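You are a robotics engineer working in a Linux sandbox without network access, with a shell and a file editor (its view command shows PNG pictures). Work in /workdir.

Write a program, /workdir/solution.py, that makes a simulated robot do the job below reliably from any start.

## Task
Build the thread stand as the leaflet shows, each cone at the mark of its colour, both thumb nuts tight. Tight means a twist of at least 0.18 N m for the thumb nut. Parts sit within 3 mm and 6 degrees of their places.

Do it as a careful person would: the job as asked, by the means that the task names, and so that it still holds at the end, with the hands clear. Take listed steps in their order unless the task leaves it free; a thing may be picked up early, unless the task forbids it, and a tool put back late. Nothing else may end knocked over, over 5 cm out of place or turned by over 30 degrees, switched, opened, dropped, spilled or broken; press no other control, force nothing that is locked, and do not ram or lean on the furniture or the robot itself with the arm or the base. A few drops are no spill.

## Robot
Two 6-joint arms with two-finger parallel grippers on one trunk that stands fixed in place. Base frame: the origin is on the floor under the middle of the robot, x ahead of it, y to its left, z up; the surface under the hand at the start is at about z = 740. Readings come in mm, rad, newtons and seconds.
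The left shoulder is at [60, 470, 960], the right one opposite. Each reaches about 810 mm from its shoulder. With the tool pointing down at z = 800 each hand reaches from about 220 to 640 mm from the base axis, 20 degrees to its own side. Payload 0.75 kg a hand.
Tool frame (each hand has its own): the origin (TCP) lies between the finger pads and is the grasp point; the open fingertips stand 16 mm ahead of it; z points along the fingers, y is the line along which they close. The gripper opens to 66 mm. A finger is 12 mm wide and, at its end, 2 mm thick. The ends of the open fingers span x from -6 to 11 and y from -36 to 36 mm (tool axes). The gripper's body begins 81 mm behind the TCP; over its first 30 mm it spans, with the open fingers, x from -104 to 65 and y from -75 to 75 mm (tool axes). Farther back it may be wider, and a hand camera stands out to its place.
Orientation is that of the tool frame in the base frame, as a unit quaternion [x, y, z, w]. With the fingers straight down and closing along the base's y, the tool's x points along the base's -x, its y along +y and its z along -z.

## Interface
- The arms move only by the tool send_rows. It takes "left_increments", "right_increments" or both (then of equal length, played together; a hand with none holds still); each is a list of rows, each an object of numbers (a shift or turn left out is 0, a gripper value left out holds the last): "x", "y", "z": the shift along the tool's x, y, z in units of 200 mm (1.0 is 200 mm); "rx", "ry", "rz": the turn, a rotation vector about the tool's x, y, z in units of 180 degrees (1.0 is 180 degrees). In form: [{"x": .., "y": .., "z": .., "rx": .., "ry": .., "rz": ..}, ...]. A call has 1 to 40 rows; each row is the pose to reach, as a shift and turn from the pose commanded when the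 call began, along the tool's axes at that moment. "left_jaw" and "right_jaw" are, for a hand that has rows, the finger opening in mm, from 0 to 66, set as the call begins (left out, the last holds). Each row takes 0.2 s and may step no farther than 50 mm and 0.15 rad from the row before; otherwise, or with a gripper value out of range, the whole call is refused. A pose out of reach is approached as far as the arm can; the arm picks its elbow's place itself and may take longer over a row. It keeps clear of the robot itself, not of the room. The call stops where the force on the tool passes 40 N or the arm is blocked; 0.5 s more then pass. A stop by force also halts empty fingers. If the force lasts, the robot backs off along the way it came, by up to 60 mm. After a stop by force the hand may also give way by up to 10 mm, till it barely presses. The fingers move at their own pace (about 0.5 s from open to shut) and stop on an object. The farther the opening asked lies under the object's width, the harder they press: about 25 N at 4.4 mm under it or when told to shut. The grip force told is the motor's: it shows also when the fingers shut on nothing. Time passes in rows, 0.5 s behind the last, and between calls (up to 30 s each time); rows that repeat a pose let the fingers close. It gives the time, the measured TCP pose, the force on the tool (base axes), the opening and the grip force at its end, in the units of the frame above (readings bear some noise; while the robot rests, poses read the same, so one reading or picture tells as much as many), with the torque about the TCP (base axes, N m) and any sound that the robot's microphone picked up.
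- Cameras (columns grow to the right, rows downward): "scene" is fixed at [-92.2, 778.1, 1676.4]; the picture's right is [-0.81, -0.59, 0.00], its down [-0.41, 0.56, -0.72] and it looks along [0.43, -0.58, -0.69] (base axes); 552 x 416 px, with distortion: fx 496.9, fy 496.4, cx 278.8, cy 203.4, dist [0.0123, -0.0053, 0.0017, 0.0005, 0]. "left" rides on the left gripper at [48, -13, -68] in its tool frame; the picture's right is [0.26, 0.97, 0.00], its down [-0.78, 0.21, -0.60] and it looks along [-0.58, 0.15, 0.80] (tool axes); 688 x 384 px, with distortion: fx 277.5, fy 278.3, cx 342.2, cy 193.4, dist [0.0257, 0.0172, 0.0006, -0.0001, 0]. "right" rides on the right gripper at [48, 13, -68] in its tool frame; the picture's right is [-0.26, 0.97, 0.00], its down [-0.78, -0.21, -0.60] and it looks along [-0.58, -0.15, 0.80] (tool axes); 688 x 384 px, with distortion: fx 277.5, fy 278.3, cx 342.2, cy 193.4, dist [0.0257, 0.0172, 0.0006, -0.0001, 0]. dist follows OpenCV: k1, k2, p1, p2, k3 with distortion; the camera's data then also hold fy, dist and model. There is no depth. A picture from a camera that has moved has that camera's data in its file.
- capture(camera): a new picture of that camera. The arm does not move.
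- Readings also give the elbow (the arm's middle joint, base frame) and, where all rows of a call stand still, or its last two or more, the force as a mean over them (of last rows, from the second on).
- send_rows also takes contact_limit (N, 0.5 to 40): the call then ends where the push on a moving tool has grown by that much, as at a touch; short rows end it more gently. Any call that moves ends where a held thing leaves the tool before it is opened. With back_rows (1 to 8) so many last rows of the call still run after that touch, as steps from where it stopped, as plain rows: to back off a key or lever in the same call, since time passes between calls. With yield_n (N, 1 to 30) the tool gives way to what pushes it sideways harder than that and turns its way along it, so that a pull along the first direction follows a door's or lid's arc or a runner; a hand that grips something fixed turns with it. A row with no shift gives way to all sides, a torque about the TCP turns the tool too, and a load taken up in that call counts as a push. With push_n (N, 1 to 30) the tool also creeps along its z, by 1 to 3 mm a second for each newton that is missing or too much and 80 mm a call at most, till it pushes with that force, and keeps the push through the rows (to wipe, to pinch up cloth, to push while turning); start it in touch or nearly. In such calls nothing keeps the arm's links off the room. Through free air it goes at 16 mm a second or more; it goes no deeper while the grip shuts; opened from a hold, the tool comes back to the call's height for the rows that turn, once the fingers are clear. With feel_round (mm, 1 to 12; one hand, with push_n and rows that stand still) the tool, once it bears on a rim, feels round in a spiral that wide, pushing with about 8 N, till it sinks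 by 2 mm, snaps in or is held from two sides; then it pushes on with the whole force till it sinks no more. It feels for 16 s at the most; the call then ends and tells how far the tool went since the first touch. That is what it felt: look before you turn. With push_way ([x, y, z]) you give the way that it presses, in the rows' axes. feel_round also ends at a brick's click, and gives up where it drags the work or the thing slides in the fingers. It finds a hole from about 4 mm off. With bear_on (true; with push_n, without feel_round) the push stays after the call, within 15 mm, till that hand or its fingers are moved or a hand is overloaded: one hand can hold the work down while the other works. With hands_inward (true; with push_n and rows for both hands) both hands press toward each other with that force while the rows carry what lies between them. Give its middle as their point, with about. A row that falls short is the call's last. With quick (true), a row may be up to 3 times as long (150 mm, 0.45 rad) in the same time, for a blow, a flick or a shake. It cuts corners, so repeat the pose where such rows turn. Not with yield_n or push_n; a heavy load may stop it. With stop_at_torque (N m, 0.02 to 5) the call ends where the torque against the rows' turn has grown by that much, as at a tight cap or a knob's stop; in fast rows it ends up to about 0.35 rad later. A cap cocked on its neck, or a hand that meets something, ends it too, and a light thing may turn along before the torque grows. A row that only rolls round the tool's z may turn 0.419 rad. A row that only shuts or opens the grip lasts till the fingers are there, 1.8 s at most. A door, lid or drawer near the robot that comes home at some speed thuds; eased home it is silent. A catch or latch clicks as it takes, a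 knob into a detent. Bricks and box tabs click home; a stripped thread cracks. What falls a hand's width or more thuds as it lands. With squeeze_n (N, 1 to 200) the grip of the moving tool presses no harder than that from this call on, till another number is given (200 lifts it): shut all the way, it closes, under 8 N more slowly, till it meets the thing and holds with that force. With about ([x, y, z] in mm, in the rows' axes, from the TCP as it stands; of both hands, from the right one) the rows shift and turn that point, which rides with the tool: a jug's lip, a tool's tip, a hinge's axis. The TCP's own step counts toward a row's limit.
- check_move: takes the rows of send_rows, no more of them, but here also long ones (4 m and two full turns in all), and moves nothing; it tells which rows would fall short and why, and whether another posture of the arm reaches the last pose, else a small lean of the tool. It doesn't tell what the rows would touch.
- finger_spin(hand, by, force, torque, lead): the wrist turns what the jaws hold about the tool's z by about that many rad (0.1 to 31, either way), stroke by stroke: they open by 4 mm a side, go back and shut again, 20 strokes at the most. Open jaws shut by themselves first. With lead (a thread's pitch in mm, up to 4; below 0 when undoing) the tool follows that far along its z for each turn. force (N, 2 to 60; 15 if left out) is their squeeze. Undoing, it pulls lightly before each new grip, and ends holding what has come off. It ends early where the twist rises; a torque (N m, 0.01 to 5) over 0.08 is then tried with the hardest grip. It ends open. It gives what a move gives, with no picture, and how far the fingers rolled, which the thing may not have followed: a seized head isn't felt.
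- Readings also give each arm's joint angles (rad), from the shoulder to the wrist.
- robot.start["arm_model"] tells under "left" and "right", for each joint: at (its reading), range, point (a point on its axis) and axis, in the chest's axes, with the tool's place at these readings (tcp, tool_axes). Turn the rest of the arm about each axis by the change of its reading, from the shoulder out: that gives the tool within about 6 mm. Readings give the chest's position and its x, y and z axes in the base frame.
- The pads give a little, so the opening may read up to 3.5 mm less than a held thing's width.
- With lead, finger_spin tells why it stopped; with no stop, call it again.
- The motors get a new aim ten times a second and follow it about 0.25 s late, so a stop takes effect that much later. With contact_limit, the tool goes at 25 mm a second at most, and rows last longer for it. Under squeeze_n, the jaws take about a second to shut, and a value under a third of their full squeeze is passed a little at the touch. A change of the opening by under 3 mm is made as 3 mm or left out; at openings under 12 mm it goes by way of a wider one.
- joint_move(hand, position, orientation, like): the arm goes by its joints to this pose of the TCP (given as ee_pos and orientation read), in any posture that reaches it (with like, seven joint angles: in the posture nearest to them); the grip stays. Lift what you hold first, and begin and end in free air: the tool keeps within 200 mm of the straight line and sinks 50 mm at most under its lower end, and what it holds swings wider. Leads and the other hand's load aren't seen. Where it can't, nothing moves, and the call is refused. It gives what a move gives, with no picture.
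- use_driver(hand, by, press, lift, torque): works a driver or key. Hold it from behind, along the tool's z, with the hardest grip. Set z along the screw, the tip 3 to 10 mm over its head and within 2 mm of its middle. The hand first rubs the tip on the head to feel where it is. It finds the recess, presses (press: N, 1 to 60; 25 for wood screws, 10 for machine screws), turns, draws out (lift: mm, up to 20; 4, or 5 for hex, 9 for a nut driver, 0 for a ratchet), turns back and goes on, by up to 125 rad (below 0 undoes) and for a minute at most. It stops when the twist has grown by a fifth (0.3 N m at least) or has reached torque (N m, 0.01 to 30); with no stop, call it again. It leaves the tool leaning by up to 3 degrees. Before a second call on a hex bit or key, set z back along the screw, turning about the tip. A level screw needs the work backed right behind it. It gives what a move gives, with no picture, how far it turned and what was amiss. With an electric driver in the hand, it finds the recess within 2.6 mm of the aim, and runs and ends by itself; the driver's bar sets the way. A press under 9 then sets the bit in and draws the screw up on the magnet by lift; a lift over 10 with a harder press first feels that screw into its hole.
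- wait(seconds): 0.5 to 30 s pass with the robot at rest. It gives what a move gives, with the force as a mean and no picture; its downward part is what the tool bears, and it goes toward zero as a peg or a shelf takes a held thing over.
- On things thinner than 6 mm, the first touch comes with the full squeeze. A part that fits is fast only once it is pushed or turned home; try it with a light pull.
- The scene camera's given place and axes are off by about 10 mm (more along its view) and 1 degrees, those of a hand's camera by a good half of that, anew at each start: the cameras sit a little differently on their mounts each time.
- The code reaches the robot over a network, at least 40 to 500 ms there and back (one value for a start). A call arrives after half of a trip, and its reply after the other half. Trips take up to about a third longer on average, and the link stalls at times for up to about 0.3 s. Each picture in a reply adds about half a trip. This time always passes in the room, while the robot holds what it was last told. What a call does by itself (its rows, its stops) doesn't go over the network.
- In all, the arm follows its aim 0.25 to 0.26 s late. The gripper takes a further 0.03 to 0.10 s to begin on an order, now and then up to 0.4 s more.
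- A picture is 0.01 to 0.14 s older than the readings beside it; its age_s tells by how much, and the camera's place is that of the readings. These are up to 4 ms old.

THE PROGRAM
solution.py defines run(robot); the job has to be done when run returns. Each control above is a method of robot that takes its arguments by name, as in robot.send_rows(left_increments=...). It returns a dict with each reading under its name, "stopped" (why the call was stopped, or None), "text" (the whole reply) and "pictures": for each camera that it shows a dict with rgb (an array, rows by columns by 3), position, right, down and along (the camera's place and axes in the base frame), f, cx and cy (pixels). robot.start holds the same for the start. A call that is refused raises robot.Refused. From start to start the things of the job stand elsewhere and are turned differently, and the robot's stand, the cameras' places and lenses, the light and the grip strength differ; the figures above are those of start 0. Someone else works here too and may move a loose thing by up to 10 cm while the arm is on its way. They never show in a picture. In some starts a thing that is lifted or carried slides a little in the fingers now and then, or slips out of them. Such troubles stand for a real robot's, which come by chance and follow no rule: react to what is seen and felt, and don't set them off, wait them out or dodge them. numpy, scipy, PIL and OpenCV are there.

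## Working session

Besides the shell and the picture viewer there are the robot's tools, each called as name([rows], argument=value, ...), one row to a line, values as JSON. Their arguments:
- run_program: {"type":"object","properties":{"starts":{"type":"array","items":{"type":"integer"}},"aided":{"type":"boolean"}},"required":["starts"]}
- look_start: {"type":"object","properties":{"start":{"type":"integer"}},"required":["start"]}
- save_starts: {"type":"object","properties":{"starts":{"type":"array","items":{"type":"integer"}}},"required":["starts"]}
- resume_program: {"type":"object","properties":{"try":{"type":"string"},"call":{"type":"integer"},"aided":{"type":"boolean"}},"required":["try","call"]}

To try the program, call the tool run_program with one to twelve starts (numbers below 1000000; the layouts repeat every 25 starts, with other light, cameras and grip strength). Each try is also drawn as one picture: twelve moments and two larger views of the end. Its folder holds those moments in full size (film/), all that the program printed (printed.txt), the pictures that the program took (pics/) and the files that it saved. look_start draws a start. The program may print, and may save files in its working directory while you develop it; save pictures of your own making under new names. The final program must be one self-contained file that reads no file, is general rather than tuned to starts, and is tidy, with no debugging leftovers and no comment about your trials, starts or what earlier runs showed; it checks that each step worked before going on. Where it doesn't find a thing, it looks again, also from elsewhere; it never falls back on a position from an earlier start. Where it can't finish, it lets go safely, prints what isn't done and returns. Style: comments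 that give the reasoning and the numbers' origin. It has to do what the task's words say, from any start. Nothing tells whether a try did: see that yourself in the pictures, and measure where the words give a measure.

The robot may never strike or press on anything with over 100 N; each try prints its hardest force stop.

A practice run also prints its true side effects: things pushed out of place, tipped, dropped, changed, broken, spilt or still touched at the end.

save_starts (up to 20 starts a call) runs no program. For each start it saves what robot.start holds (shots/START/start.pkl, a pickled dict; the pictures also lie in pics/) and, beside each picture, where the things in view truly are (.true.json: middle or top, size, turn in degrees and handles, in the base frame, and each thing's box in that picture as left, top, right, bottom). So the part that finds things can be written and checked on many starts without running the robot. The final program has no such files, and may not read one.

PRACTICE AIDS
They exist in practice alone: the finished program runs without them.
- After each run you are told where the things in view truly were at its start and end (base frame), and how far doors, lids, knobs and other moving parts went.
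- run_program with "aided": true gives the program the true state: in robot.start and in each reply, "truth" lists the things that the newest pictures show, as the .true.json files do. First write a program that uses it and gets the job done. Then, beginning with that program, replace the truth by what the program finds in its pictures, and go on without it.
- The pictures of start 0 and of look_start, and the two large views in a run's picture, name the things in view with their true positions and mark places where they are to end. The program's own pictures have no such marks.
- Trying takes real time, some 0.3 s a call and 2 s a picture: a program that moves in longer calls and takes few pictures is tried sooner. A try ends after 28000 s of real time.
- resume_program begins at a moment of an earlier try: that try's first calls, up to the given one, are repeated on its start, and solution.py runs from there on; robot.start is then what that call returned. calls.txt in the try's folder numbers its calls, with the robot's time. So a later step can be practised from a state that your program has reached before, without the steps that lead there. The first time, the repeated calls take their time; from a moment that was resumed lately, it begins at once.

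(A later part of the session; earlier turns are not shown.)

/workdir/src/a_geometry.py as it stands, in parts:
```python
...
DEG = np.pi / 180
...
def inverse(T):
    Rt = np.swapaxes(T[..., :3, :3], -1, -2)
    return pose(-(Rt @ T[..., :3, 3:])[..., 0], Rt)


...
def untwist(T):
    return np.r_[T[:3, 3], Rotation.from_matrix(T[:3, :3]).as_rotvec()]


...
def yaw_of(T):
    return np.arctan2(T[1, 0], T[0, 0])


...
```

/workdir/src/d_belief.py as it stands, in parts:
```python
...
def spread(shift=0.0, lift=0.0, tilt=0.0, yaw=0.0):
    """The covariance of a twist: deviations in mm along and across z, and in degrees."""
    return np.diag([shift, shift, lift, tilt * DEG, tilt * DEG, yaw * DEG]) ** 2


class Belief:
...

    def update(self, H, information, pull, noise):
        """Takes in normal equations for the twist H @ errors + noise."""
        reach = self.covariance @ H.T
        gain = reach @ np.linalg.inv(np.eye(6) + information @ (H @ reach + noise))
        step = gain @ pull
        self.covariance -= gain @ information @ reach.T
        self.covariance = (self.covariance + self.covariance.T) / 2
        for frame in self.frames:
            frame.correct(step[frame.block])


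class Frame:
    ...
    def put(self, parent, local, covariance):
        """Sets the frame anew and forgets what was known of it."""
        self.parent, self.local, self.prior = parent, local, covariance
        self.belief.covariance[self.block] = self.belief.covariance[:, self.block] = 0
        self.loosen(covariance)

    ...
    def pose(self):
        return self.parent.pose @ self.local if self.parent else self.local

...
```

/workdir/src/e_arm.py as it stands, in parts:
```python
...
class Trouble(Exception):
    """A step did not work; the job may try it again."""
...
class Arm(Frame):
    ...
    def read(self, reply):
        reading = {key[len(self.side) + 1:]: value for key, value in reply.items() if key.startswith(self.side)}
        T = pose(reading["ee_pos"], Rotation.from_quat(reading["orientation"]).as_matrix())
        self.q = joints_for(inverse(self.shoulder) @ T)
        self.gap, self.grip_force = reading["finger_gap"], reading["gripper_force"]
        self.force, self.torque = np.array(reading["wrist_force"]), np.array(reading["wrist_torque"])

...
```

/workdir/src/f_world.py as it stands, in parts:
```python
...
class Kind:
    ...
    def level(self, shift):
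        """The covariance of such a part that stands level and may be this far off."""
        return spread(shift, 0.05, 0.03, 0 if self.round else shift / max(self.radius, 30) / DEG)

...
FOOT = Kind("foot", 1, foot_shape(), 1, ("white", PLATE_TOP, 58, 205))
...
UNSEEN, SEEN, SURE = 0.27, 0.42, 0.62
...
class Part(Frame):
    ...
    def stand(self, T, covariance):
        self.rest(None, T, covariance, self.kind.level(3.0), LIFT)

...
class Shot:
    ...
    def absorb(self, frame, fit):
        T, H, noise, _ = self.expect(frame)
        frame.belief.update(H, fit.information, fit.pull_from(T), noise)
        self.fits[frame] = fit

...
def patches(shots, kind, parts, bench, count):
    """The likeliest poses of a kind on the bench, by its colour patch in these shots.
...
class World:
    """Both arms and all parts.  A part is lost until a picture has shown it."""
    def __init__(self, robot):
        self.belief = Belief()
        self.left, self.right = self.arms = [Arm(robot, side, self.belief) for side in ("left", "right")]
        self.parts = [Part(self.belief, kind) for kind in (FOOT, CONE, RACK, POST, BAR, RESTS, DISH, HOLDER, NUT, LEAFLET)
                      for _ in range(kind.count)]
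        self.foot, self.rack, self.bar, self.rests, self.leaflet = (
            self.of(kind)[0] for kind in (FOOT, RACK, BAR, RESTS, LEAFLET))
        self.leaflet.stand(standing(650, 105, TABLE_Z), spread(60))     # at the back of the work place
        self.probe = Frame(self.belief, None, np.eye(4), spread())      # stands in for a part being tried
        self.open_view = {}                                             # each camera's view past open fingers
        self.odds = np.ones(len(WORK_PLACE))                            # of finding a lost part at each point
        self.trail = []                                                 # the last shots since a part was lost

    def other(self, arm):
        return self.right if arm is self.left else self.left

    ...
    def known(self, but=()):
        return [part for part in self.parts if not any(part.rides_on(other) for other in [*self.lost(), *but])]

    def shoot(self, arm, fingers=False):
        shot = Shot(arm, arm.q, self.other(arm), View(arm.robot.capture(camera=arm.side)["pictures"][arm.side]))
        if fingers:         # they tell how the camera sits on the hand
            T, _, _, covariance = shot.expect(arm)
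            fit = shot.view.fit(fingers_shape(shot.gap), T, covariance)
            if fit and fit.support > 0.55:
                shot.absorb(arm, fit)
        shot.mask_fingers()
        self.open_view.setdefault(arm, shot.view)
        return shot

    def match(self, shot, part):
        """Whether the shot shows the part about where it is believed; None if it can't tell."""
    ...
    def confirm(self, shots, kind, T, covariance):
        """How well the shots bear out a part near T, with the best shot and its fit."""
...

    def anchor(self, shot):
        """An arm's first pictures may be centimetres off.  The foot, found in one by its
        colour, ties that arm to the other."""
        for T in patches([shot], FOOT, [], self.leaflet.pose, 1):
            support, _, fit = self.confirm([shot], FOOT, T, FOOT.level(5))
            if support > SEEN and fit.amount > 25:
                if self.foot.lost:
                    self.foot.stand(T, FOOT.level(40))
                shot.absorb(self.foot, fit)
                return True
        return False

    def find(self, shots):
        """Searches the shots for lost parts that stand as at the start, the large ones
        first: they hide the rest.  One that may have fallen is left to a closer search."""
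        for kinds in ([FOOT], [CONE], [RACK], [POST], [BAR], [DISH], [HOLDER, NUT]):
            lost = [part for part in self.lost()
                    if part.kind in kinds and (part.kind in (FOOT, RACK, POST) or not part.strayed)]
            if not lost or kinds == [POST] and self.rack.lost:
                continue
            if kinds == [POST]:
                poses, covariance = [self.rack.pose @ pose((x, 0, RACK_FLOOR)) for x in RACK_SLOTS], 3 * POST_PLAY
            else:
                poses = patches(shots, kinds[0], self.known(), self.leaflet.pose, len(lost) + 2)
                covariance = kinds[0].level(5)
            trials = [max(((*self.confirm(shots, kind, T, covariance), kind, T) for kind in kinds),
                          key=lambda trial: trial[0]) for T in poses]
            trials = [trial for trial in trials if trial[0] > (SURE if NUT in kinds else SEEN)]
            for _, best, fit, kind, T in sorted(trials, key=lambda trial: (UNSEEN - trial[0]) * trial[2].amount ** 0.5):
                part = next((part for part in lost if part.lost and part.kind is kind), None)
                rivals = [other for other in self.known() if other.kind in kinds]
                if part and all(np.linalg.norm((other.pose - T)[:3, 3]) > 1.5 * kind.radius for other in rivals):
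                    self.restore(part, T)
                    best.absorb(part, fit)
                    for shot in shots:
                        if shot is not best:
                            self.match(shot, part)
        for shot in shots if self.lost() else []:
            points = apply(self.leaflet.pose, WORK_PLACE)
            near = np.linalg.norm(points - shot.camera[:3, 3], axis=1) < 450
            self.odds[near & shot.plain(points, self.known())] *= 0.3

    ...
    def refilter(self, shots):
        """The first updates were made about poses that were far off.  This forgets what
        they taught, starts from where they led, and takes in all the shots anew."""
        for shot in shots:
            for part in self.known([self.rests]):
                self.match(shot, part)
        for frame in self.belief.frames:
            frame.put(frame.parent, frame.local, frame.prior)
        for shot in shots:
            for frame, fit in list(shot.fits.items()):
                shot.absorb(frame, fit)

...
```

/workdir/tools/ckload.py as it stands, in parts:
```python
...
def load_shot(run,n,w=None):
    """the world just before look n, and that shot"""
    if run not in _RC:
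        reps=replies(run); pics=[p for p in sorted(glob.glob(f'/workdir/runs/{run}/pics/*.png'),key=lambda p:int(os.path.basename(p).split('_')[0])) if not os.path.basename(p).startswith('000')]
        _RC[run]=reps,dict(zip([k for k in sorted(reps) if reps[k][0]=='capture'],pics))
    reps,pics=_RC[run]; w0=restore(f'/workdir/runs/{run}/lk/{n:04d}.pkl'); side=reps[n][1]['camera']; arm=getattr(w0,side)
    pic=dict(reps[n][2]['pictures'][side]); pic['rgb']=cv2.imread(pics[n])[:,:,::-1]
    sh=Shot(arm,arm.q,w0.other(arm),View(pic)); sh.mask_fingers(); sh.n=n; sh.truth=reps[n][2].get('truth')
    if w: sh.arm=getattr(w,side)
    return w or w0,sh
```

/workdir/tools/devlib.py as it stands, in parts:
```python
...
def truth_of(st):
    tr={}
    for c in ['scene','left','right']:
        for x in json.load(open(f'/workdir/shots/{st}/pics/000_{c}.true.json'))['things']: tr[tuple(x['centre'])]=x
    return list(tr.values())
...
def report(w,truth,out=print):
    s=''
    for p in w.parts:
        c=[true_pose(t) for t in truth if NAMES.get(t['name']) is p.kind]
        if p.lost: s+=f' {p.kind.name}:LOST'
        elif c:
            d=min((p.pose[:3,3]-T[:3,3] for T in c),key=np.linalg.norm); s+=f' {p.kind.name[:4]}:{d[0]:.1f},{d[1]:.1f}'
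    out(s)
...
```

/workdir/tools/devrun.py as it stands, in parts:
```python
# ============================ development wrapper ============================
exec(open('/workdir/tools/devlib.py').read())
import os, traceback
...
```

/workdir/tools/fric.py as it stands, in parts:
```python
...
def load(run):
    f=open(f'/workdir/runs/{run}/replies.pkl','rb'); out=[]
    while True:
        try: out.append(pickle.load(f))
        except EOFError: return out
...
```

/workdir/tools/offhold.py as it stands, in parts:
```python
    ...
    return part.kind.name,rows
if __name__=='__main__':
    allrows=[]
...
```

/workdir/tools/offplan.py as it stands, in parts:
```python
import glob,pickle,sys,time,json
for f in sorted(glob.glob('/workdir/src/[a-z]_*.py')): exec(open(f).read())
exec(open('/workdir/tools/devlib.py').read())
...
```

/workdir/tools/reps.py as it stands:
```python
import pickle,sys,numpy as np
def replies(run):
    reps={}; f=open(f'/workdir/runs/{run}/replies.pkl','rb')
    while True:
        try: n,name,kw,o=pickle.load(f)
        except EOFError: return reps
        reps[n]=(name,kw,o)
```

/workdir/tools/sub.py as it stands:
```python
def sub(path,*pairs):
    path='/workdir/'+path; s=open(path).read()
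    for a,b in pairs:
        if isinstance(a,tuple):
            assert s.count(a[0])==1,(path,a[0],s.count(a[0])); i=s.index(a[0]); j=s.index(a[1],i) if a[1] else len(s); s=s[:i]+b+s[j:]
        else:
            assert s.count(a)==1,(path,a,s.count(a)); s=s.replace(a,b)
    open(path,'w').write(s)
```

```bash
cd /workdir; cat > /tmp/e.py <<'E'
exec(open('/workdir/tools/sub.py').read())
sub('src/d_belief.py',
('''    def update(self, H, information, pull, noise):''','''    def forget(self):
        """Keeps the poses, but is again as unsure of each as when it was set."""
        for frame in self.frames:
            frame.put(frame.parent, frame.local, frame.prior)

    def update(self, H, information, pull, noise):'''))
sub('src/f_world.py',
('spread(60))     # at the back of the work place','spread(60, yaw=1.5))    # at the back of the work place'),
(('    def anchor(self, shot):','    def find(self, shots):'),'''    def anchor(self, shots):
        """An arm's first pictures may be centimetres off.  The foot, found by its colour in
        the shot that shows it best, ties that arm to the other."""
        trials = [(*self.confirm([shot], FOOT, T, FOOT.level(5)), T)
                  for shot in shots for T in patches([shot], FOOT, [], self.leaflet.pose, 1)]
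        trials = [trial for trial in trials if trial[0] > SURE and trial[2].amount > 25]
        if not trials:
            raise Trouble(f"the {shots[0].arm.side} camera does not show the foot")
        _, shot, fit, T = max(trials, key=lambda trial: trial[2].merit)
        if self.foot.lost:
            self.foot.stand(T, FOOT.level(40))
        shot.absorb(self.foot, fit)

    def chart(self, shots):
        """Finds the parts in shots of both arms, and with them where each arm truly is."""
        for arm in self.arms:
            self.anchor([shot for shot in shots if shot.arm is arm])
        for shot in shots:
            self.match(shot, self.foot)
            self.match(shot, self.leaflet)
        self.find(shots)
        self.refilter(shots)

'''),
('''        for frame in self.belief.frames:
            frame.put(frame.parent, frame.local, frame.prior)
        for shot in shots:
            for frame, fit''','''        self.belief.forget()
        for shot in shots:
            for frame, fit'''))
E
python /tmp/e.py
cat > tools/offsurvey.py <<'E'
# replays the survey pictures of runs through the present perception code
import glob,pickle,sys,time,json,os
for f in sorted(glob.glob('/workdir/src/[a-z]_*.py')): exec(open(f).read())
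exec(open('/workdir/tools/devlib.py').read())
def replies(run):
    f=open(f'/workdir/runs/{run}/replies.pkl','rb'); out=[]
    while len(out)<40:
        try: out.append(pickle.load(f))
        except EOFError: break
    files=sorted(glob.glob(f'/workdir/runs/{run}/pics/*.png'),key=lambda p:int(os.path.basename(p).split('_')[0])); files=[f for f in files if not os.path.basename(f).startswith('000_')]
    for n,name,kw,o in out:
        if name=='capture' and files: o['pictures'][kw['camera']]['file']=files.pop(0)
    return out
class Fake:
    def __init__(s,start): s.start=start
    def capture(s,camera): return {'pictures':{camera:dict(s.pic,rgb=cv2.imread(s.pic['file'])[:,:,::-1])}}
def survey(run,verbose=False,count=8):
    log=replies(run); r=Fake(log[0][3]); w=World(r); shots=[]
    for n,name,kw,o in log[1:]:
        if name=='capture':
            r.pic=o['pictures'][kw['camera']]; shots.append(w.shoot(getattr(w,kw['camera']),True))
            if len(shots)==count: break
        else:
            for a in w.arms: a.read(o)
    _c=World.confirm
    def conf(s,shots_,kind,T,cov):
        r=_c(s,shots_,kind,T,cov)
        if kind is FOOT and r[2]: print(f'{shots_[0].arm.side[0]}{r[0]:.2f}/{r[2].amount:.0f}',end=' ')
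        return r
    World.confirm=conf
    w.chart(shots); World.confirm=_c
    return w,shots
if __name__=='__main__':
    for run in sys.argv[2:]:
        t=time.time(); print(run,end=' ')
        try: w,shots=survey(run,sys.argv[1]=='v')
        except Trouble as e: print('TROUBLE',e); continue
        print('\n   %.0fs'%(time.time()-t),'leaflet',w.leaflet.pose[:2,3].round(),round(yaw_of(w.leaflet.pose)/DEG,1),'foot merits',[round(s.fits[w.foot].merit) if w.foot in s.fits else None for s in shots],end=' ')
        for a in w.arms:
            r=[w.match(s,p) for s in shots if s.arm is a for p in w.known([w.rests])]
            print(a.side[0],r.count(True),r.count(False),r.count(None),untwist(inverse(a.shoulder)@a.parent.local)[:3].round(),end=' ')
        print(); report(w,truth_of(int(run.split('start')[1])%25))
E
export OMP_NUM_THREADS=1
(python tools/offsurvey.py q $(ls runs | grep -E '^020') > /tmp/s1.txt 2>&1 &
python tools/offsurvey.py q $(ls runs | grep -E '^01[78]') > /tmp/s2.txt 2>&1; wait); cat /tmp/s1.txt /tmp/s2.txt | cut -c1-250
```

```text
020_start0 l0.79/57 l0.70/21 l0.26/51 l0.33/32 r0.87/40 r0.84/52 r0.59/19 r0.53/17 
   26s leaflet [652.  53.] -0.2 foot merits [16, 4, None, 1, 14, 18, 7, 6] l 41 0 27 [-5. -1.  4.] r 42 0 26 [-1.  0.  1.] 
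 foot:3.5,-1.2 cone:4.0,-1.5 cone:4.3,-0.7 cone:4.4,-1.7 post:4.7,-2.1 post:5.4,-1.4 bar:3.1,-1.2 dish:2.0,-2.7 dish:2.5,-1.3 dish:2.2,-1.5 hold:3.0,-1.9 hold:3.9,-2.1 hold:4.1,-2.4 thum:2.9,-1.7 thum:3.3,-1.8
020_start10 l0.79/56 l0.60/22 l0.32/37 l0.51/8 r0.91/25 r0.82/44 r0.54/19 r0.24/29 
   27s leaflet [645.  41.] -0.7 foot merits [16, 6, None, 4, 9, 14, 4, 4] l 44 0 24 [ 4.  0. -0.] r 44 0 24 [-4. -1. -1.] 
 foot:-5.4,-2.2 cone:-4.1,-2.0 cone:-4.6,-1.4 cone:-3.6,-2.7 post:-4.0,-3.0 post:-4.8,-2.0 bar:-5.7,-1.9 dish:-6.7,-2.1 dish:-6.3,-1.4 dish:-5.9,-1.5 hold:-5.8,-2.0 hold:-5.5,-2.1 hold:-5.8,-2.4 thum:-5.7,-2.4 thum:-6.1,-2.2
020_start11 l0.74/55 l0.65/23 l0.29/23 l0.25/44 r0.75/46 r0.74/50 r0.22/33 r0.33/33 
   26s leaflet [652.  46.] -0.6 foot merits [16, 6, None, 4, 10, 13, 4, 0] l 41 0 27 [ 2. -1. -3.] r 41 0 27 [-4.  0. -2.] 
 foot:4.4,-8.3 cone:7.8,-6.4 cone:7.8,-7.8 cone:7.9,-9.7 post:6.7,-9.1 post:6.8,-9.8 bar:4.9,-6.4 dish:1.5,-6.6 dish:0.5,-9.7 dish:1.7,-7.9 hold:4.0,-8.7 hold:3.9,-9.0 hold:6.7,-11.1 thum:3.7,-8.8 thum:2.2,-8.2
020_start12 l0.85/61 l0.83/21 l0.22/31 r0.87/35 r0.82/47 r0.20/35 
   26s leaflet [641.  76.] -0.3 foot merits [21, 6, None, 3, 12, 15, 5, 4] l 45 0 23 [-3.  0. -1.] r 35 0 33 [2. 1. 0.] 
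 foot:-6.3,1.1 cone:-6.9,1.4 cone:-6.6,1.2 cone:-7.0,1.2 post:-6.9,1.0 post:-6.9,1.7 bar:-5.8,1.6 dish:-5.8,2.7 dish:-5.9,1.6 dish:-5.0,1.3 hold:-6.3,1.8 hold:-7.0,2.0 hold:-7.1,1.5 thum:-5.5,1.7 thum:-5.1,2.6
020_start13 l0.86/62 l0.72/44 l0.35/22 r0.77/38 r0.84/39 r0.36/26 
   24s leaflet [651. 124.] -0.3 foot merits [23, 7, None, 9, 9, 13, 6, None] l 46 0 22 [ 0. -2. -2.] r 33 0 35 [-1. -0. -0.] 
 foot:2.5,-5.1 cone:4.7,-6.1 cone:4.6,-6.6 cone:4.6,-5.0 post:4.1,-5.8 post:3.8,-6.8 bar:3.1,-4.5 dish:0.8,-5.1 dish:1.6,-5.1 dish:0.6,-6.0 hold:2.7,-5.8 hold:2.8,-6.4 hold:3.6,-6.8 thum:1.8,-6.4 thum:1.4,-6.1
020_start16 l0.83/58 l0.82/21 r0.59/25 r0.77/49 r0.54/17 r0.49/17 
   25s leaflet [645.  55.] 0.3 foot merits [19, 6, None, 4, 10, 14, 3, 4] l 40 0 28 [ 4. -3.  0.] r 42 0 26 [-5. -0. -3.] 
 foot:-3.6,-2.2 cone:-4.3,-1.7 cone:-4.7,-2.3 cone:-4.5,-1.1 post:-4.1,-1.7 post:-3.8,-0.6 bar:-2.8,-2.6 dish:-2.0,-2.6 dish:-2.9,-0.9 dish:-1.9,-1.4 hold:-3.7,-1.1 hold:-1.6,-0.7 hold:-4.9,-2.1 thum:-2.8,-1.6 thum:-2.1,-1.3
020_start3 l0.84/60 l0.79/29 l0.20/12 l0.34/30 r0.86/37 r0.85/43 r0.32/33 
   26s leaflet [650. 151.] -0.2 foot merits [20, 6, None, 8, 13, 15, 4, 5] l 48 0 20 [ 2. -1.  1.] r 38 0 30 [-3. -2. -0.] 
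 foot:2.4,-3.9 cone:4.2,-4.6 cone:4.2,-5.6 cone:4.0,-3.1 post:4.4,-5.7 post:3.2,-6.1 bar:2.4,-3.6 dish:-0.0,-5.5 dish:1.1,-3.6 dish:0.9,-4.9 hold:2.2,-5.2 hold:2.7,-4.9 hold:3.3,-4.8 thum:1.8,-4.7 thum:1.5,-5.0
020_start4 l0.78/61 l0.18/18 l0.49/9 r0.93/32 r0.82/50 r0.45/18 r0.52/18 
   26s leaflet [642.  67.] -1.8 foot merits [17, 4, None, 1, 13, 17, 4, 5] l 44 0 24 [-2. -0.  3.] r 41 0 27 [5. 0. 1.] 
 foot:2.1,1.5 cone:1.5,2.3 cone:0.8,1.3 cone:1.4,2.8 post:1.3,2.1 post:0.7,1.8 bar:2.6,1.1 dish:4.0,3.3 dish:3.1,2.3 dish:3.8,1.4 hold:2.4,2.4 hold:2.9,2.9 hold:1.0,2.4 thum:3.3,1.9 thum:3.5,2.3
020_start5 l0.77/60 l0.80/31 r0.79/49 r0.76/48 r0.39/27 r0.34/46 
   26s leaflet [652. 107.] 0.3 foot merits [17, 7, None, 4, 14, 14, 6, 4] l 49 0 19 [ 3. -0. -1.] r 44 0 24 [-2. -0.  0.] 
 foot:4.0,-1.2 cone:3.5,0.5 cone:3.2,-0.6 cone:5.0,1.1 post:11.3,-0.5 post:12.1,0.9 bar:4.4,-1.2 dish:4.9,0.1 dish:5.4,-1.4 dish:5.6,-0.2 hold:4.5,-0.1 hold:4.8,-0.5 hold:4.2,0.2 thum:5.0,-0.1 thum:4.6,-0.2
020_start7 l0.79/58 l0.73/33 l0.18/17 l0.79/32 r0.74/39 r0.83/31 r0.22/30 
   25s leaflet [644. 159.] 0.3 foot merits [17, 6, 3, 9, 8, 9, 5, None] l 46 0 22 [-3.  0. -2.] r 35 0 33 [ 4.  4. -6.] 
 foot:-4.5,2.2 cone:-5.4,2.1 cone:-5.1,2.3 cone:-4.6,2.9 post:-4.1,2.3 post:-4.7,2.5 bar:-4.3,1.6 dish:-3.2,1.9 dish:-3.8,3.4 dish:-4.0,2.6 hold:-4.6,2.9 hold:-4.3,2.9 hold:-3.0,1.4 thum:-3.9,2.8 thum:-3.8,2.4
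020_start8 l0.78/57 l0.28/28 l0.30/58 l0.34/28 r0.84/31 r0.86/43 r0.44/12 r0.54/18 
   26s leaflet [652.  54.] 0.8 foot merits [17, 4, None, 2, 9, 16, 3, 6] l 40 0 28 [-7.  1.  4.] r 46 0 22 [ 7.  3. -3.] 
 foot:4.0,7.5 cone:0.1,8.2 cone:-0.3,5.8 cone:0.6,9.8 post:2.2,8.1 post:2.1,8.7 bar:4.1,5.9 dish:7.8,10.4 dish:7.3,6.9 dish:7.5,8.9 hold:4.0,8.6 hold:4.0,9.0 hold:2.3,8.5 thum:5.4,8.5 thum:6.4,8.5
020_start9 l0.80/59 l0.66/21 l0.41/15 l0.31/43 r0.83/32 r0.61/43 r0.26/40 r0.42/15 
   25s leaflet [647.  37.] -0.6 foot merits [18, 6, None, 2, 10, 12, 3, 1] l 42 0 26 [0. 3. 0.] r 40 0 28 [ 3.  2. -2.] 
 foot:-0.7,-5.2 cone:3.4,-5.1 cone:4.2,-3.1 cone:2.8,-7.7 post:1.6,-6.5 post:1.8,-7.8 bar:0.3,-3.6 dish:-5.8,-7.2 dish:-4.1,-3.4 dish:-4.6,-5.3 hold:-1.6,-7.3 hold:-0.5,-7.6 hold:-1.9,-7.0 thum:-3.2,-7.2 thum:-2.7,-6.1
017_start1 l0.72/55 l0.64/34 l0.70/29 r0.90/38 r0.89/43 r0.20/41 
   28s leaflet [647. 110.] 0.9 foot merits [13, 7, 3, 8, 15, 17, 7, 6] l 49 0 19 [-2.  3.  1.] r 42 0 26 [-2. -0.  1.] 
 foot:-6.3,6.1 cone:-9.5,7.1 cone:-9.8,4.7 cone:-9.0,7.8 post:-7.4,7.0 post:-7.7,7.7 bar:-5.9,4.5 dish:-2.4,8.8 dish:-2.5,4.1 dish:-3.0,7.4 hold:-6.3,7.8 hold:-6.7,7.3 hold:-5.7,8.4 thum:-2.3,7.5 thum:-5.0,7.8
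017_start2 l0.74/61 l0.56/31 r0.81/46 r0.76/50 r0.25/35 
   27s leaflet [646. 108.] 0.3 foot merits [15, 5, None, 4, 13, 13, 5, 0] l 46 0 22 [3. 1. 3.] r 40 0 28 [-4. -1.  3.] 
 foot:-1.9,0.2 cone:-2.3,0.7 cone:-3.3,0.6 cone:-2.1,2.2 post:-1.6,1.0 post:-1.3,1.6 bar:-1.9,0.3 dish:-1.2,0.9 dish:-1.6,-0.5 dish:-0.9,1.1 hold:-1.8,0.4 hold:-2.7,1.0 hold:-1.9,1.1 thum:-1.8,0.3 thum:-1.8,0.6
017_start5 l0.77/60 l0.76/31 r0.79/50 r0.80/49 r0.39/27 r0.32/43 
   26s leaflet [651. 107.] 0.3 foot merits [16, 6, None, 5, 14, 15, 6, 3] l 49 0 19 [ 2. -2.  0.] r 43 0 25 [-4. -1. -2.] 
 foot:2.6,-1.2 cone:1.3,0.2 cone:1.4,-1.0 cone:3.0,1.4 post:3.2,0.3 post:4.6,-0.7 bar:3.0,-1.4 dish:4.6,-1.6 dish:4.0,0.5 dish:4.7,-0.2 hold:3.0,0.0 hold:3.3,-0.2 hold:2.4,0.3 thum:3.7,0.0 thum:3.2,-0.0
017_start6 l0.82/59 l0.79/21 l0.25/29 r0.82/27 r0.73/44 r0.20/14 
   26s leaflet [645.  95.] 0.2 foot merits [19, 5, None, 5, 10, 14, 4, None] l 45 0 23 [-0. -1. -2.] r 37 0 31 [-1.  3. -1.] 
 foot:-3.2,0.3 cone:-3.4,0.9 cone:-3.4,0.6 cone:-3.3,1.0 post:-2.8,0.7 post:-3.5,0.9 bar:-3.0,0.7 dish:-1.9,0.6 dish:-2.3,1.4 dish:-2.6,0.7 hold:-3.0,0.4 hold:-3.0,0.5 hold:-3.4,0.9 thum:-3.1,0.5 thum:-2.3,1.2
017_start7 l0.77/58 l0.70/33 l0.25/19 l0.78/32 r0.73/38 r0.80/31 r0.30/33 
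   24s leaflet [642. 159.] 0.3 foot merits [16, 6, 3, 9, 8, 9, 4, None] l 46 0 22 [-3.  1.  0.] r 35 0 33 [ 2.  2. -1.] 
 foot:-5.8,2.4 cone:-6.3,2.2 cone:-6.0,2.3 cone:-5.5,2.7 post:-5.2,2.3 post:-5.8,2.2 bar:-5.5,1.8 dish:-5.0,2.2 dish:-5.6,3.3 dish:-5.6,2.6 hold:-6.0,2.8 hold:-5.5,2.8 hold:-4.7,2.1 thum:-5.4,2.6 thum:-5.2,2.4
017_start9 l0.80/59 l0.65/21 l0.42/14 l0.28/45 r0.80/30 r0.59/43 r0.30/39 r0.42/15 
   25s leaflet [643.  45.] -0.8 foot merits [18, 6, None, 2, 11, 12, 4, 2] l 41 0 27 [-6.  3. -2.] r 39 0 29 [-0.  3. -4.] 
 foot:-5.8,-3.6 cone:-2.3,-3.4 cone:-1.7,-1.7 cone:-2.7,-5.6 post:-3.7,-4.4 post:-3.3,-6.0 bar:-4.8,-2.5 dish:-9.7,-5.1 dish:-8.0,-2.2 dish:-8.6,-3.5 hold:-6.5,-5.2 hold:-5.5,-5.6 hold:-6.6,-4.9 thum:-7.5,-5.1 thum:-7.2,-4.1
018_start0 l0.77/57 l0.66/21 l0.30/42 l0.34/31 r0.87/39 r0.84/52 r0.58/19 r0.49/16 
   26s leaflet [652.  53.] -0.1 foot merits [16, 4, None, 1, 14, 18, 7, 5] l 41 0 27 [-5. -1. -0.] r 42 0 26 [-2.  1.  0.] 
 foot:4.0,-1.4 cone:4.3,-1.8 cone:4.6,-1.1 cone:4.7,-1.9 post:5.3,-2.3 post:5.8,-1.6 bar:3.7,-1.5 dish:2.6,-2.7 dish:3.3,-1.5 dish:2.9,-1.7 hold:3.5,-2.1 hold:4.3,-2.2 hold:4.4,-2.6 thum:3.8,-2.0 thum:3.4,-1.8
018_start1 l0.73/55 l0.74/32 l0.73/29 r0.89/38 r0.90/42 r0.36/15 
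   26s leaflet [647. 107.] 0.8 foot merits [13, 8, 3, 8, 15, 17, 7, 6] l 49 0 19 [-1.  1.  1.] r 41 0 27 [-2.  0.  1.] 
 foot:-6.5,4.2 cone:-9.3,5.3 cone:-9.6,3.0 cone:-8.8,5.8 post:-7.4,5.1 post:-7.5,5.7 bar:-6.0,2.8 dish:-3.0,6.6 dish:-3.0,2.5 dish:-3.5,5.5 hold:-6.4,5.7 hold:-6.8,5.3 hold:-5.8,6.3 thum:-2.8,5.5 thum:-5.3,5.7
018_start2 l0.74/61 l0.57/31 r0.81/46 r0.76/50 r0.27/39 
   26s leaflet [647. 105.] 0.2 foot merits [15, 6, None, 4, 13, 13, 5, 1] l 46 0 22 [ 4. -1.  1.] r 40 0 28 [-5. -0. -0.] 
 foot:-1.4,-1.6 cone:-1.3,-1.4 cone:-2.3,-1.2 cone:-1.2,-0.2 post:-0.7,-1.1 post:-0.4,-0.6 bar:-1.4,-1.3 dish:-1.3,-1.6 dish:-1.7,-2.1 dish:-1.0,-0.9 hold:-1.4,-1.6 hold:-2.0,-1.0 hold:-1.3,-1.1 thum:-1.5,-1.8 thum:-1.3,-1.5
018_start3 l0.84/59 l0.86/30 l0.28/12 l0.45/28 r0.91/37 r0.84/43 r0.30/33 
   25s leaflet [650. 150.] -0.2 foot merits [20, 8, None, 8, 12, 15, 4, 4] l 47 0 21 [ 3. -2. -2.] r 37 0 31 [-2. -1.  1.] 
 foot:2.3,-4.4 cone:4.4,-5.1 cone:4.1,-6.2 cone:4.1,-3.4 post:4.1,-6.2 post:2.9,-6.7 bar:2.3,-3.8 dish:0.8,-3.9 dish:-0.4,-6.2 dish:0.7,-5.5 hold:2.0,-5.8 hold:2.5,-5.5 hold:3.2,-5.3 thum:1.6,-5.3 thum:1.2,-5.7
018_start4 l0.79/61 l0.15/17 l0.52/9 r0.90/33 r0.83/50 r0.47/18 r0.54/18 
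   26s leaflet [638.  34.] -2.0 foot merits [17, 4, None, 0, 12, 16, 5, 7] l 41 0 27 [-5.  1. -2.] r 41 0 27 [4. 1. 2.] 
 foot:-1.1,3.4 cone:-1.8,4.2 cone:-2.7,3.0 cone:-1.3,4.9 post:-1.1,3.9 post:-1.2,4.1 bar:-0.6,3.0 dish:-0.2,4.1 dish:0.7,5.1 dish:0.2,3.5 hold:-0.9,4.2 hold:-0.5,4.5 hold:-2.0,4.6 thum:0.0,3.7 thum:0.1,4.0
018_start5 l0.75/60 l0.79/31 l0.43/14 r0.76/50 r0.77/48 r0.40/27 r0.29/46 
   26s leaflet [649. 107.] 0.4 foot merits [15, 7, None, 4, 12, 13, 4, 4] l 49 0 19 [-0. -2.  3.] r 44 0 24 [-4. -1. -0.] 
 foot:1.1,-1.1 cone:-0.4,0.3 cone:-0.3,-1.1 cone:1.0,1.5 post:1.3,0.1 post:2.6,1.0 bar:1.5,-1.4 dish:2.6,0.8 dish:3.3,-1.6 dish:3.3,-0.0 hold:1.4,0.2 hold:1.7,0.0 hold:0.8,0.5 thum:1.8,0.3 thum:2.2,0.3
```

```bash
cd /workdir; cat > tools/twists.py <<'E'
import re,sys,glob
for d in sys.argv[1:]:
    out='';grip=''
    for l in open(f'/workdir/runs/{d}/log.txt'):
        if 'TIGHTEN' in l: out+='\n  '+l.split()[0]+':'
        m=re.search(r'turn n(\d+) T (\S+)',l)
        if m: out+=' %d%s'%(round(100*float(m[2])),'' if m[1]!='1' else "'")
        m=re.search(r'jaw \(0,\) -> (\S+) f(\S+)',l)
        if m and out: out+=' |'; grip=m[2]
    print(d,'grip',grip)
    for o in out.split('\n')[1:]: print(o[:8],'strokes',o.count('|'),'...',o[-int(330):])
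E
python tools/twists.py $(ls runs | grep ^020)
```

```text
020_start0 grip 25.2
  #531:  strokes 10 ...   #531: | 2 3 -1 2 0 5 4 4 0 5 | 5 4 1 2 5 2 5 2 1 4 | 2 6 4 5 5 6 5 3 3 1 | 4 3 5 4 4 2 8 2 8 6 | 5 1 4 5 3 3 3 0 -1 7 | 2 -3 2 2 4 2 2 6 1 6 | 3 0 1 3 3 2 2 4 3 5 | 2 0 2 5 7 3 4 2 4 0 | 1 3 3 3 8 13 16' 22' 25' 29' 35' 28' 20' 34' |
  #707:  strokes 9 ...   #707: | 2 3 8 3 6 6 -1 2 2 5 | 5 5 3 3 0 4 1 6 2 5 | 4 2 1 5 5 5 2 3 3 5 | 7 4 0 1 5 3 6 5 4 2 | 3 6 5 4 4 5 3 4 3 5 | 4 4 5 2 3 1 4 3 1 2 | 5 4 5 5 5 2 4 4 6 6 | 3 4 3 5 6 4 1 4 4 2 | 1 6 4 1 5 4 9 10 26 21' 25' 37' 38'
020_start10 grip 
020_start11 grip 33.4
  #603:  strokes 10 ...   #603: | 1 5 4 2 8 4 3 3 7 3 | 4 7 6 1 2 4 7 6 3 6 | 7 4 2 4 2 3 8 1 4 2 | 5 5 4 4 2 -2 7 6 2 5 | 6 4 6 4 4 5 4 3 -4 6 | 3 3 3 4 2 3 2 6 3 4 | 4 0 8 5 5 1 4 0 4 5 | 7 3 5 6 3 3 4 3 -1 2 | 3 9 3 0 5 14 19' 19' 31' 36' |
  #783:  strokes 9 ...   #783: | -1 1 5 6 6 5 -1 0 4 7 | 4 4 5 5 0 3 5 5 2 5 | 3 6 2 5 3 0 4 5 3 2 | 6 3 4 1 5 5 4 2 2 6 | 3 2 3 4 2 3 1 4 1 3 | 0 6 6 3 2 3 7 4 4 3 | 5 3 3 2 7 2 3 4 2 6 | 1 8 7 2 -3 6 2 2 3 7 | 3 1 5 4 1 6 8 14 19' 26' 36' 45'
020_start12 grip 33.2
  #592:  strokes 10 ...   #592: | -2 4 5 1 1 4 3 3 0 1 | 3 7 1 1 10 3 5 3 2 0 | 4 4 1 5 8 6 1 6 3 3 | 4 6 3 2 2 3 4 5 5 3 | 5 2 3 5 0 4 6 4 2 4 | 0 2 5 1 5 4 7 5 3 1 | 5 6 4 6 2 6 6 3 3 7 | 2 5 1 2 1 1 0 4 4 4 | 7 3 2 5 7 16 20' 22' 25' 26' 37' 43' |
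  #770:  strokes 9 ...   #770: | 3 8 5 4 0 1 1 3 5 3 | 1 3 5 7 6 5 4 4 2 3 | 1 9 0 8 3 2 2 1 5 7 | 5 6 3 2 2 1 3 4 5 0 | 5 1 2 3 5 5 7 2 5 2 | 3 3 4 0 7 7 5 4 2 3 | 7 5 2 4 4 3 2 5 7 3 | 3 6 5 2 4 3 8 3 3 4 | 5 3 7 2 6 20 21' 22' 30' 38'
020_start13 grip 23.9
  #586:  strokes 10 ...   #586: | 0 6 3 9 4 2 2 7 2 3 | 8 3 3 3 6 1 4 2 2 1 | 1 2 3 3 8 0 4 1 4 2 | 2 3 6 0 7 5 3 1 4 0 | 4 5 3 3 2 0 4 8 4 7 | 4 5 2 5 8 -1 6 11 3 5 | 3 2 2 5 1 2 4 3 2 3 | 1 2 5 3 2 3 1 2 0 2 | 3 10 5 3 7 11 27 32' 25' 23' 20' 36' 30' 15' 26' 15' 14' -1' 0' | 23 16' 11' -4' 9
  #756:  strokes 1 ...   #756: | 19 28' 32' 17' 22' 12' 14' -1' -1' 5
  #778:  strokes 1 ...   #778: | 11 27 -2' 19' 0' 3' -2
  #798:  strokes 1 ...   #798: | 18 28' 33' 14' 22' 3' 20' -7' 3' 2
  #820:  strokes 1 ...   #820: | 17 26' 31' 30' 25' 6' 13' 14' 0'
  #841:  strokes 1 ...   #841: | 19 21' 30' 28' 19' 1' 1'
  #861:  strokes 1 ...   #861: | 12 10 -3 -3
  #878:  strokes 1 ...   #878: | 20 18' 32' 27' 21' 28' 10' 9' -22
  #900:  strokes 1 ...   #900: | 18 18' 32' 29' 14' 26' 10' 15' -7' 10'
  #922:  strokes 1 ...   #922: | 22 19' 32' 33' 18' 26' 10' 20' 19' 2'
020_start16 grip 
020_start3 grip 
020_start4 grip 24.9
  #507:  strokes 10 ...   #507: | 6 4 3 9 4 2 1 3 5 2 | 1 3 4 5 3 4 2 6 3 5 | 2 5 4 2 1 1 4 3 5 2 | 3 3 8 3 1 2 5 5 3 3 | 4 3 8 1 4 5 4 5 0 5 | 4 6 1 -1 2 1 1 5 4 6 | -1 1 5 1 2 1 5 10 6 5 | 4 4 5 3 5 3 2 2 4 1 | 2 5 2 1 4 12 31 20' 16' 17' 27' 21' 15' 27' 35' 16' 24' 15' 14' | 25' 15' 19' 24' 22' 12' 30' 30' 14' 22' -1' 14' -5' -16' 9
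  #687:  strokes 1 ...   #687: | 7
  #700:  strokes 1 ...   #700: | 10
  #713:  strokes 1 ...   #713: | 27 25' 18' 21' 24' 19' 13' 19' 28' 19' 26' 34' 25' 14' 16' 35' 20' 18' 21' 26' 11' 27' 9' 29' 18' 3' 12'
  #752:  strokes 1 ...   #752: | 29 8' 10'
  #768:  strokes 1 ...   #768: | 23 9' 7'
  #783:  strokes 1 ...   #783: | 26 8' 10'
  #798:  strokes 1 ...   #798: | 23 8' 2'
  #813:  strokes 1 ...   #813: | 22 8' 17' 12' 0'
  #830:  strokes 1 ...   #830: | 24 9' 0'
020_start5 grip 32.0
  #619:  strokes 10 ...   #619: | 5 4 3 6 2 7 3 5 4 4 | 0 3 2 2 5 5 7 4 6 3 | 4 1 0 4 4 2 5 2 7 2 | 2 4 4 3 5 7 2 4 6 1 | 6 2 3 2 5 4 0 4 -2 2 | 5 5 9 1 3 3 3 6 3 5 | 3 2 7 0 4 4 7 6 4 1 | -3 -2 1 4 5 4 1 4 2 3 | 4 5 1 3 13 6' 12' 29 37' 40' |
  #800:  strokes 25 ...   #800: | 6 5 5 10 | 7 2 2 3 | 3 5 7 2 | 8 2 4 4 | 5 4 4 6 | 9 0 7 4 | 5 5 7 5 | 6 5 2 5 | 2 4 3 4 | 4 3 3 6 | 6 4 3 6 | 4 4 7 6 | 5 4 6 5 | 3 3 2 3 | 7 3 9 6 | 4 6 4 5 | 6 1 2 5 | 5 2 6 4 | 1 4 2 5 | 7 3 5 4 | 6 7 7 9 | 5 5 3 7 | 4 4 3 10 | 8 5 3 8 | 7 11 27 32' 44'
020_start7 grip 33.5
  #475:  strokes 10 ...   #475: | 6 2 2 1 2 0 3 2 7 0 | 4 2 1 6 6 8 1 4 3 4 | 6 2 4 4 8 2 -1 0 3 4 | 8 2 4 0 6 1 6 3 4 4 | 5 4 5 3 3 5 5 1 1 2 | 3 5 3 3 1 4 2 3 4 8 | 4 6 7 3 5 0 2 1 -2 6 | 0 4 2 3 3 3 5 3 4 6 | 3 1 3 2 2 9 26 28' 35' 41' |
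  #655:  strokes 8 ...   #655: | 5 2 5 5 | 6 5 3 7 | 6 3 4 6 | 5 4 5 6 | 5 8 4 3 | 5 7 8 4 | 5 3 4 8 |
  #733:  strokes 18 ...   #733: | 2 4 9 8 | 7 3 7 7 | 3 2 8 2 | 8 3 3 5 | 10 1 5 8 | 2 1 1 3 | 6 4 3 8 | 5 3 6 4 | 3 2 3 2 | 3 4 4 5 | 4 3 6 6 | 8 7 4 6 | 4 4 5 4 | 6 6 5 4 | 9 5 7 6 | 2 3 2 10 | 7 2 7 3 | 7 9 40 41'
020_start8 grip 32.7
  #558:  strokes 11 ...   #558: | 5 1 3 5 2 6 4 4 6 7 | 2 7 6 3 5 2 2 2 6 2 | 0 -2 6 5 7 5 1 5 1 1 | 4 6 5 1 5 1 6 3 6 4 | 3 8 -1 2 0 7 3 2 3 3 | 3 0 2 2 0 3 4 5 1 1 | 2 1 5 3 6 3 4 2 3 5 | 0 1 4 3 3 4 2 2 4 7 | 1 1 6 5 4 10 36 34' | |
  #756:  strokes 9 ...   #756: | 1 5 4 0 3 1 3 2 5 6 | 0 4 1 3 -1 4 2 5 3 2 | 3 1 4 1 4 4 0 8 3 7 | 4 0 2 5 6 4 6 5 6 3 | 2 3 5 5 4 1 1 1 2 0 | 3 5 4 2 3 5 3 3 5 7 | 4 4 4 4 3 4 4 4 2 3 | -2 7 5 0 2 3 4 4 2 -1 | 3 7 5 1 3 10 28 38' 47'
020_start9 grip 33.2
  #559:  strokes 10 ...   #559: | 4 3 4 1 3 1 1 4 2 1 | 6 5 6 4 6 5 4 5 2 2 | 2 4 6 4 6 5 5 3 5 6 | 8 4 4 4 6 5 8 4 4 3 | 3 2 -1 8 4 3 0 3 6 4 | 5 4 11 3 2 3 1 8 6 6 | 5 1 6 3 5 4 3 2 3 4 | 5 4 2 5 1 4 2 5 3 4 | 3 7 3 2 1 9 35 32' |
  #762:  strokes 9 ...   #762: | 3 5 5 7 3 2 7 4 5 3 | 5 3 0 10 3 2 4 4 1 1 | 0 6 5 3 2 2 4 4 4 5 | 8 7 2 2 7 1 6 7 4 4 | 1 3 7 3 5 10 4 5 5 0 | 3 1 7 0 3 3 4 5 4 6 | 5 1 4 0 4 6 2 5 1 5 | 1 6 6 3 2 2 -2 3 4 3 | 2 0 4 2 2 6 8 27 39' 41'
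```

```bash
cd /workdir; cat > tools/offseat.py <<'E'
exec(open('/workdir/tools/ckload.py').read())
import re
for run in sys.argv[1:]:
    last=None; out=''
    for l in open(f'/workdir/runs/{run}/log.txt'):
        m=re.match(r'\s+#(\d+) t\d+ . look',l)
        if m: last=int(m[1])
        m=re.search(r'SEATED (the \w+ [\w ]+?) (True|False)',l)
        if m:
            w,sh=load_shot(run,last); place=next(p for p in w.places if p.name==m[1]); part=place.part
            for a in w.arms:
                if not hasattr(a,'pinch'): a.pinch=np.zeros(3)
            w.match(sh,w.foot); r=w.match(sh,part); f=sh.fits.get(part)
            out+=f" {place.kind.name[:4]}{'' if m[2]=='True' else '!'}"+(f'{100*f.support:.0f}/{f.amount:.0f}' if f else str(r))+(f'#{last}' if not f or f.support<.68 else '')
    print(run,out,flush=True)
E
export OMP_NUM_THREADS=1; python tools/offseat.py 020_start{0,3,4,5,7,8} > /tmp/s1.txt 2>&1 & python tools/offseat.py 020_start{9,10,11,12,13} > /tmp/s2.txt 2>&1; wait; cat /tmp/s1.txt /tmp/s2.txt
```

```text
020_start0  dish82/23 dish94/26 dish92/25 hold73/26 hold78/26 hold75/26 post89/20 post66/26#368 cone91/45 cone74/46 cone80/45 bar53/40#510 thum78/29 thum83/27
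020_start3  dish87/24 dish94/26 dish92/24 hold90/28 hold77/26 hold74/28 post90/26 post87/19 cone87/45
020_start4  dish88/26 dish91/25 dish91/26 dish92/25 hold81/26 hold85/26 hold87/27 post88/20 post88/26 cone85/45 cone77/45 cone80/45 bar84/34
020_start5  dish86/25 dish90/24 dish81/25 hold86/26 hold91/23 hold83/26 post85/26 post76/26 cone78/46 cone76/45 cone77/45 bar80/39 thum77/26 thum83/26
020_start7  dish78/26 dish83/24 dish80/23 hold82/26 hold79/26 hold87/26 post86/26 post72/26 cone86/46 cone85/45 cone86/45 bar84/41 thum82/31 thum81/29
020_start8  dish89/26 dish91/23 dish90/26 hold81/26 hold91/12 hold82/27 post89/26 post80/19 cone92/45 cone80/44 cone84/45 bar70/44 thum85/31 thum71/26
020_start9  dish94/25 dish94/26 dish89/26 hold82/26 hold87/27 hold94/26 post82/26 post83/26 cone91/45 cone85/45 cone85/46 bar89/38 thum79/26 thum85/31
020_start10  dish89/26 dish88/26 dish91/25 dish86/26 hold83/26 hold84/27 hold82/27 post44/19#355 post76/20
020_start11  dish91/26 dish89/23 dish92/23 hold82/27 hold87/27 hold80/28 post75/26 post81/26 cone82/28 cone88/45 cone87/45 bar83/42 thum79/31 thum79/31
020_start12  dish86/24 dish94/24 dish91/24 hold86/26 hold79/26 hold81/27 post78/26 post87/26 cone87/45 cone89/45 cone90/45 bar91/34 thum85/31 thum83/28
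020_start13  dish83/24 dish82/22 dish90/25 hold92/17 hold81/26 hold76/25 post86/26 post81/26 cone89/45 cone88/45 cone86/45 bar89/37
```

```bash
cd /workdir; grep -n -A14 '#72[3-4] ' runs/020_start7/log.txt | cut -c1-200 | head -30; cat > tools/settles.py <<'E'
import re,sys,numpy as np
rows=[]
for d in sys.argv[1:]:
    run=[]; tight=False
    for l in open(f'/workdir/runs/{d}/log.txt'):
        if 'TIGHTEN' in l: tight=True
        if 'PICK' in l: tight=False; run=[]
        m=re.search(r'glide z\S+ miss \[([^\]]+)\]',l)
        if m: run.append(np.array(m[1].split(),float))
        elif 'jaw (0,)' in l:
            rows.append((d,l.split()[0],tight,run[0 if tight else 1:])); run=[]
        elif 'look' in l: run=[]
for t in (False,True):
    r=[x for x in rows if x[2]==t and x[3]]
    print('tighten' if t else 'pick',len(r),'tries',np.bincount([len(x[3]) for x in r]))
    first=np.array([x[3][0] for x in r]); last=np.array([x[3][-1] for x in r])
    for n,a in (('first',first),('last',last)): print('  ',n,'xy',np.percentile(np.hypot(a[:,0],a[:,1]),[50,90,99,100]).round(1),'z',np.percentile(a[:,2],[0,1,10,50,90,99,100]).round(1))
    for x in r:
        if len(x[3])>=4: print('   ',x[0],x[1],[v.round(1).tolist() for v in x[3]])
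E
python tools/settles.py $(ls runs | grep -E '^0(20|18)') | cut -c1-220
```

```text
809:   #723 t1221 r jaw (44,) -> 44.2 f0.0 F [-2.4 -5.7 -2.9]
810-  #725 t1225 r look cpu 0.3: foot[96/7]
811-   #726 t1226 r glide z268.4 miss [-1.36 -0.12  2.01] rot [ 0.13 -0.15  0.07] F [5.2 4.7 2. ] g44.2 lag [-1 44  7 -2  1  2] 
812-   #727 t1228 r glide z268.4 miss [-0.94  0.25  2.92] rot [ 0.06  0.09 -0.56] F [-2.8 -2.8 -0.6] g44.2 lag [ 5  3 11 -5  1  1] 
813-   #728 t1229 r glide z268.4 miss [ 1.02 -1.06 -3.93] rot [-0.22  0.33  0.07] F [0.1 0.5 1. ] g44.2 lag [ 2  8 -1 -6  6 -3] 
814-   #729 t1230 r glide z268.4 miss [0.55 2.53 9.19] rot [ 0.84 -0.9  -0.17] F [5.5 3.5 0.6] g44.2 lag [-1 47  3 -5  5  3] 
815-   #730 t1231 r jaw (0,) -> 0.0 f22.9 F [ 0.9  0.2 -0.3]
816-#730 t1231 SETBACK the fingers missed the thumb nut
817-   #731 t1232 r jaw (44,) -> 43.7 f0.0 F [5.5 4.9 1.7]
818-   #732 t1234 r glide z309.2 miss [-1.19  0.3  -1.34] rot [-0.3   0.05 -0.17] F [-4.4 -3.5 -2.7] g43.7 lag [-2  3 25 -1 -8 -4] 
819-  #733 t1234 r look cpu 0.4: foot[96/9][ 0.  -0.2 -0. ][-0. -0.  0.]
820-== checkpoint 733
821-#733 t1234 TIGHTEN
822-   stroke 15 lean 25.0
823-  #734 t1237 r travel [ 446.  -21. 1049.] miss [-0.6  -0.06 -0.18] cpu 0.1 dur 2.3
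pick 230 tries [  0 185  19  11  15]
   first xy [0.9 2.  2.7 3.3] z [-4.1 -2.3 -1.1 -0.1  1.1  2.2  2.6]
   last xy [0.8 1.4 1.7 3.5] z [-2.4 -1.6 -1.  -0.1  0.8  1.6  4.6]
    018_start1 #211 [[1.8, 0.3, 1.2], [0.4, 0.8, 1.4], [0.6, 0.9, 1.3], [0.5, 1.1, 1.4]]
    018_start2 #58 [[-0.2, -1.3, 2.0], [0.7, -1.5, 1.8], [0.7, -1.4, 1.9], [0.6, -1.3, 1.9]]
    020_start10 #251 [[1.3, -1.1, 0.5], [1.0, -1.5, 0.2], [-1.1, 1.0, -1.4], [0.2, 1.3, -1.6]]
    020_start11 #103 [[-2.0, -0.7, -2.5], [-0.3, -0.5, -2.2], [1.0, 0.7, 1.2], [0.5, 0.8, 1.7]]
    020_start11 #587 [[-1.2, 1.1, -1.6], [0.6, 0.5, 4.5], [-2.5, -1.1, 3.4], [-0.2, 1.0, -1.0]]
    020_start12 #578 [[-2.5, -0.2, -3.8], [2.2, 0.1, 0.3], [-1.6, 0.1, -1.0], [0.9, 0.4, 1.1]]
    020_start3 #362 [[2.8, 0.2, 1.9], [-0.2, 1.5, -1.5], [1.8, -1.2, 2.8], [0.5, 1.5, -0.6]]
    020_start5 #116 [[0.8, 2.3, -0.6], [1.4, -1.5, 0.7], [-0.5, -0.9, 2.3], [-0.6, -0.3, 1.4]]
    020_start8 #274 [[1.7, 1.1, 2.6], [-1.7, 0.4, -0.2], [-0.3, -0.7, -3.0], [1.0, 0.3, 1.6]]
    020_start8 #298 [[0.5, 0.3, -1.8], [-0.8, 0.4, 3.3], [0.1, -0.6, 1.7], [-0.2, -0.1, -0.3]]
    020_start8 #341 [[0.8, -0.7, 1.6], [-0.9, -0.2, -2.7], [2.6, -1.5, 6.4], [0.7, -0.4, 0.3]]
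    020_start8 #743 [[1.1, -1.7, 0.8], [-0.4, -1.7, 3.6], [-2.8, 1.6, -6.7], [0.6, -2.6, 4.6]]
    020_start9 #201 [[1.5, -1.3, 0.2], [0.0, 0.1, 3.6], [-0.4, -0.3, 2.6], [-0.2, -0.1, 0.2]]
    020_start9 #541 [[1.6, -2.0, 0.0], [0.0, -0.7, -2.0], [-0.2, -1.5, 4.4], [1.2, 3.2, -2.4]]
    020_start9 #724 [[1.7, 1.0, 0.9], [3.0, 1.6, 1.7], [1.6, 2.2, 1.7], [1.6, 0.2, 1.1]]
tighten 197 tries [  0 151  32   6   8]
   first xy [0.7 1.5 2.1 2.3] z [-6.4 -5.4 -2.2  0.1  1.4  2.7  3. ]
   last xy [0.7 1.4 1.7 2.6] z [-4.6 -1.9 -0.9  0.2  1.3  1.9  9.2]
    020_start11 #860 [[0.7, -1.7, -0.8], [-0.6, 0.5, -1.9], [0.9, -0.6, -1.9], [0.9, -0.6, -1.8]]
    020_start12 #879 [[-0.9, -1.8, -4.3], [2.6, 1.9, 4.5], [-1.7, -0.8, -1.6], [0.6, 1.0, 3.6]]
    020_start5 #1004 [[0.1, -0.3, -2.2], [0.1, -0.9, -1.9], [0.3, 1.4, 2.4], [-1.5, -0.4, 0.3]]
    020_start7 #730 [[-1.4, -0.1, 2.0], [-0.9, 0.2, 2.9], [1.0, -1.1, -3.9], [0.6, 2.5, 9.2]]
    020_start7 #828 [[-0.1, 0.5, -6.2], [-0.4, -0.5, -2.8], [2.0, -1.0, 7.2], [0.2, 0.5, 0.5]]
    020_start7 #840 [[-0.2, 1.3, 2.1], [-1.5, -0.7, 4.6], [1.1, -0.3, -4.7], [0.3, 0.6, -1.0]]
    020_start9 #889 [[-0.6, -1.4, -6.4], [1.3, 2.7, 4.2], [-0.2, -1.2, 1.9], [-0.6, 0.1, -4.6]]
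    020_start9 #908 [[1.4, -0.6, -4.9], [-0.3, 0.3, 2.8], [-0.1, 1.0, 1.7], [-0.3, -0.6, -2.8]]
```

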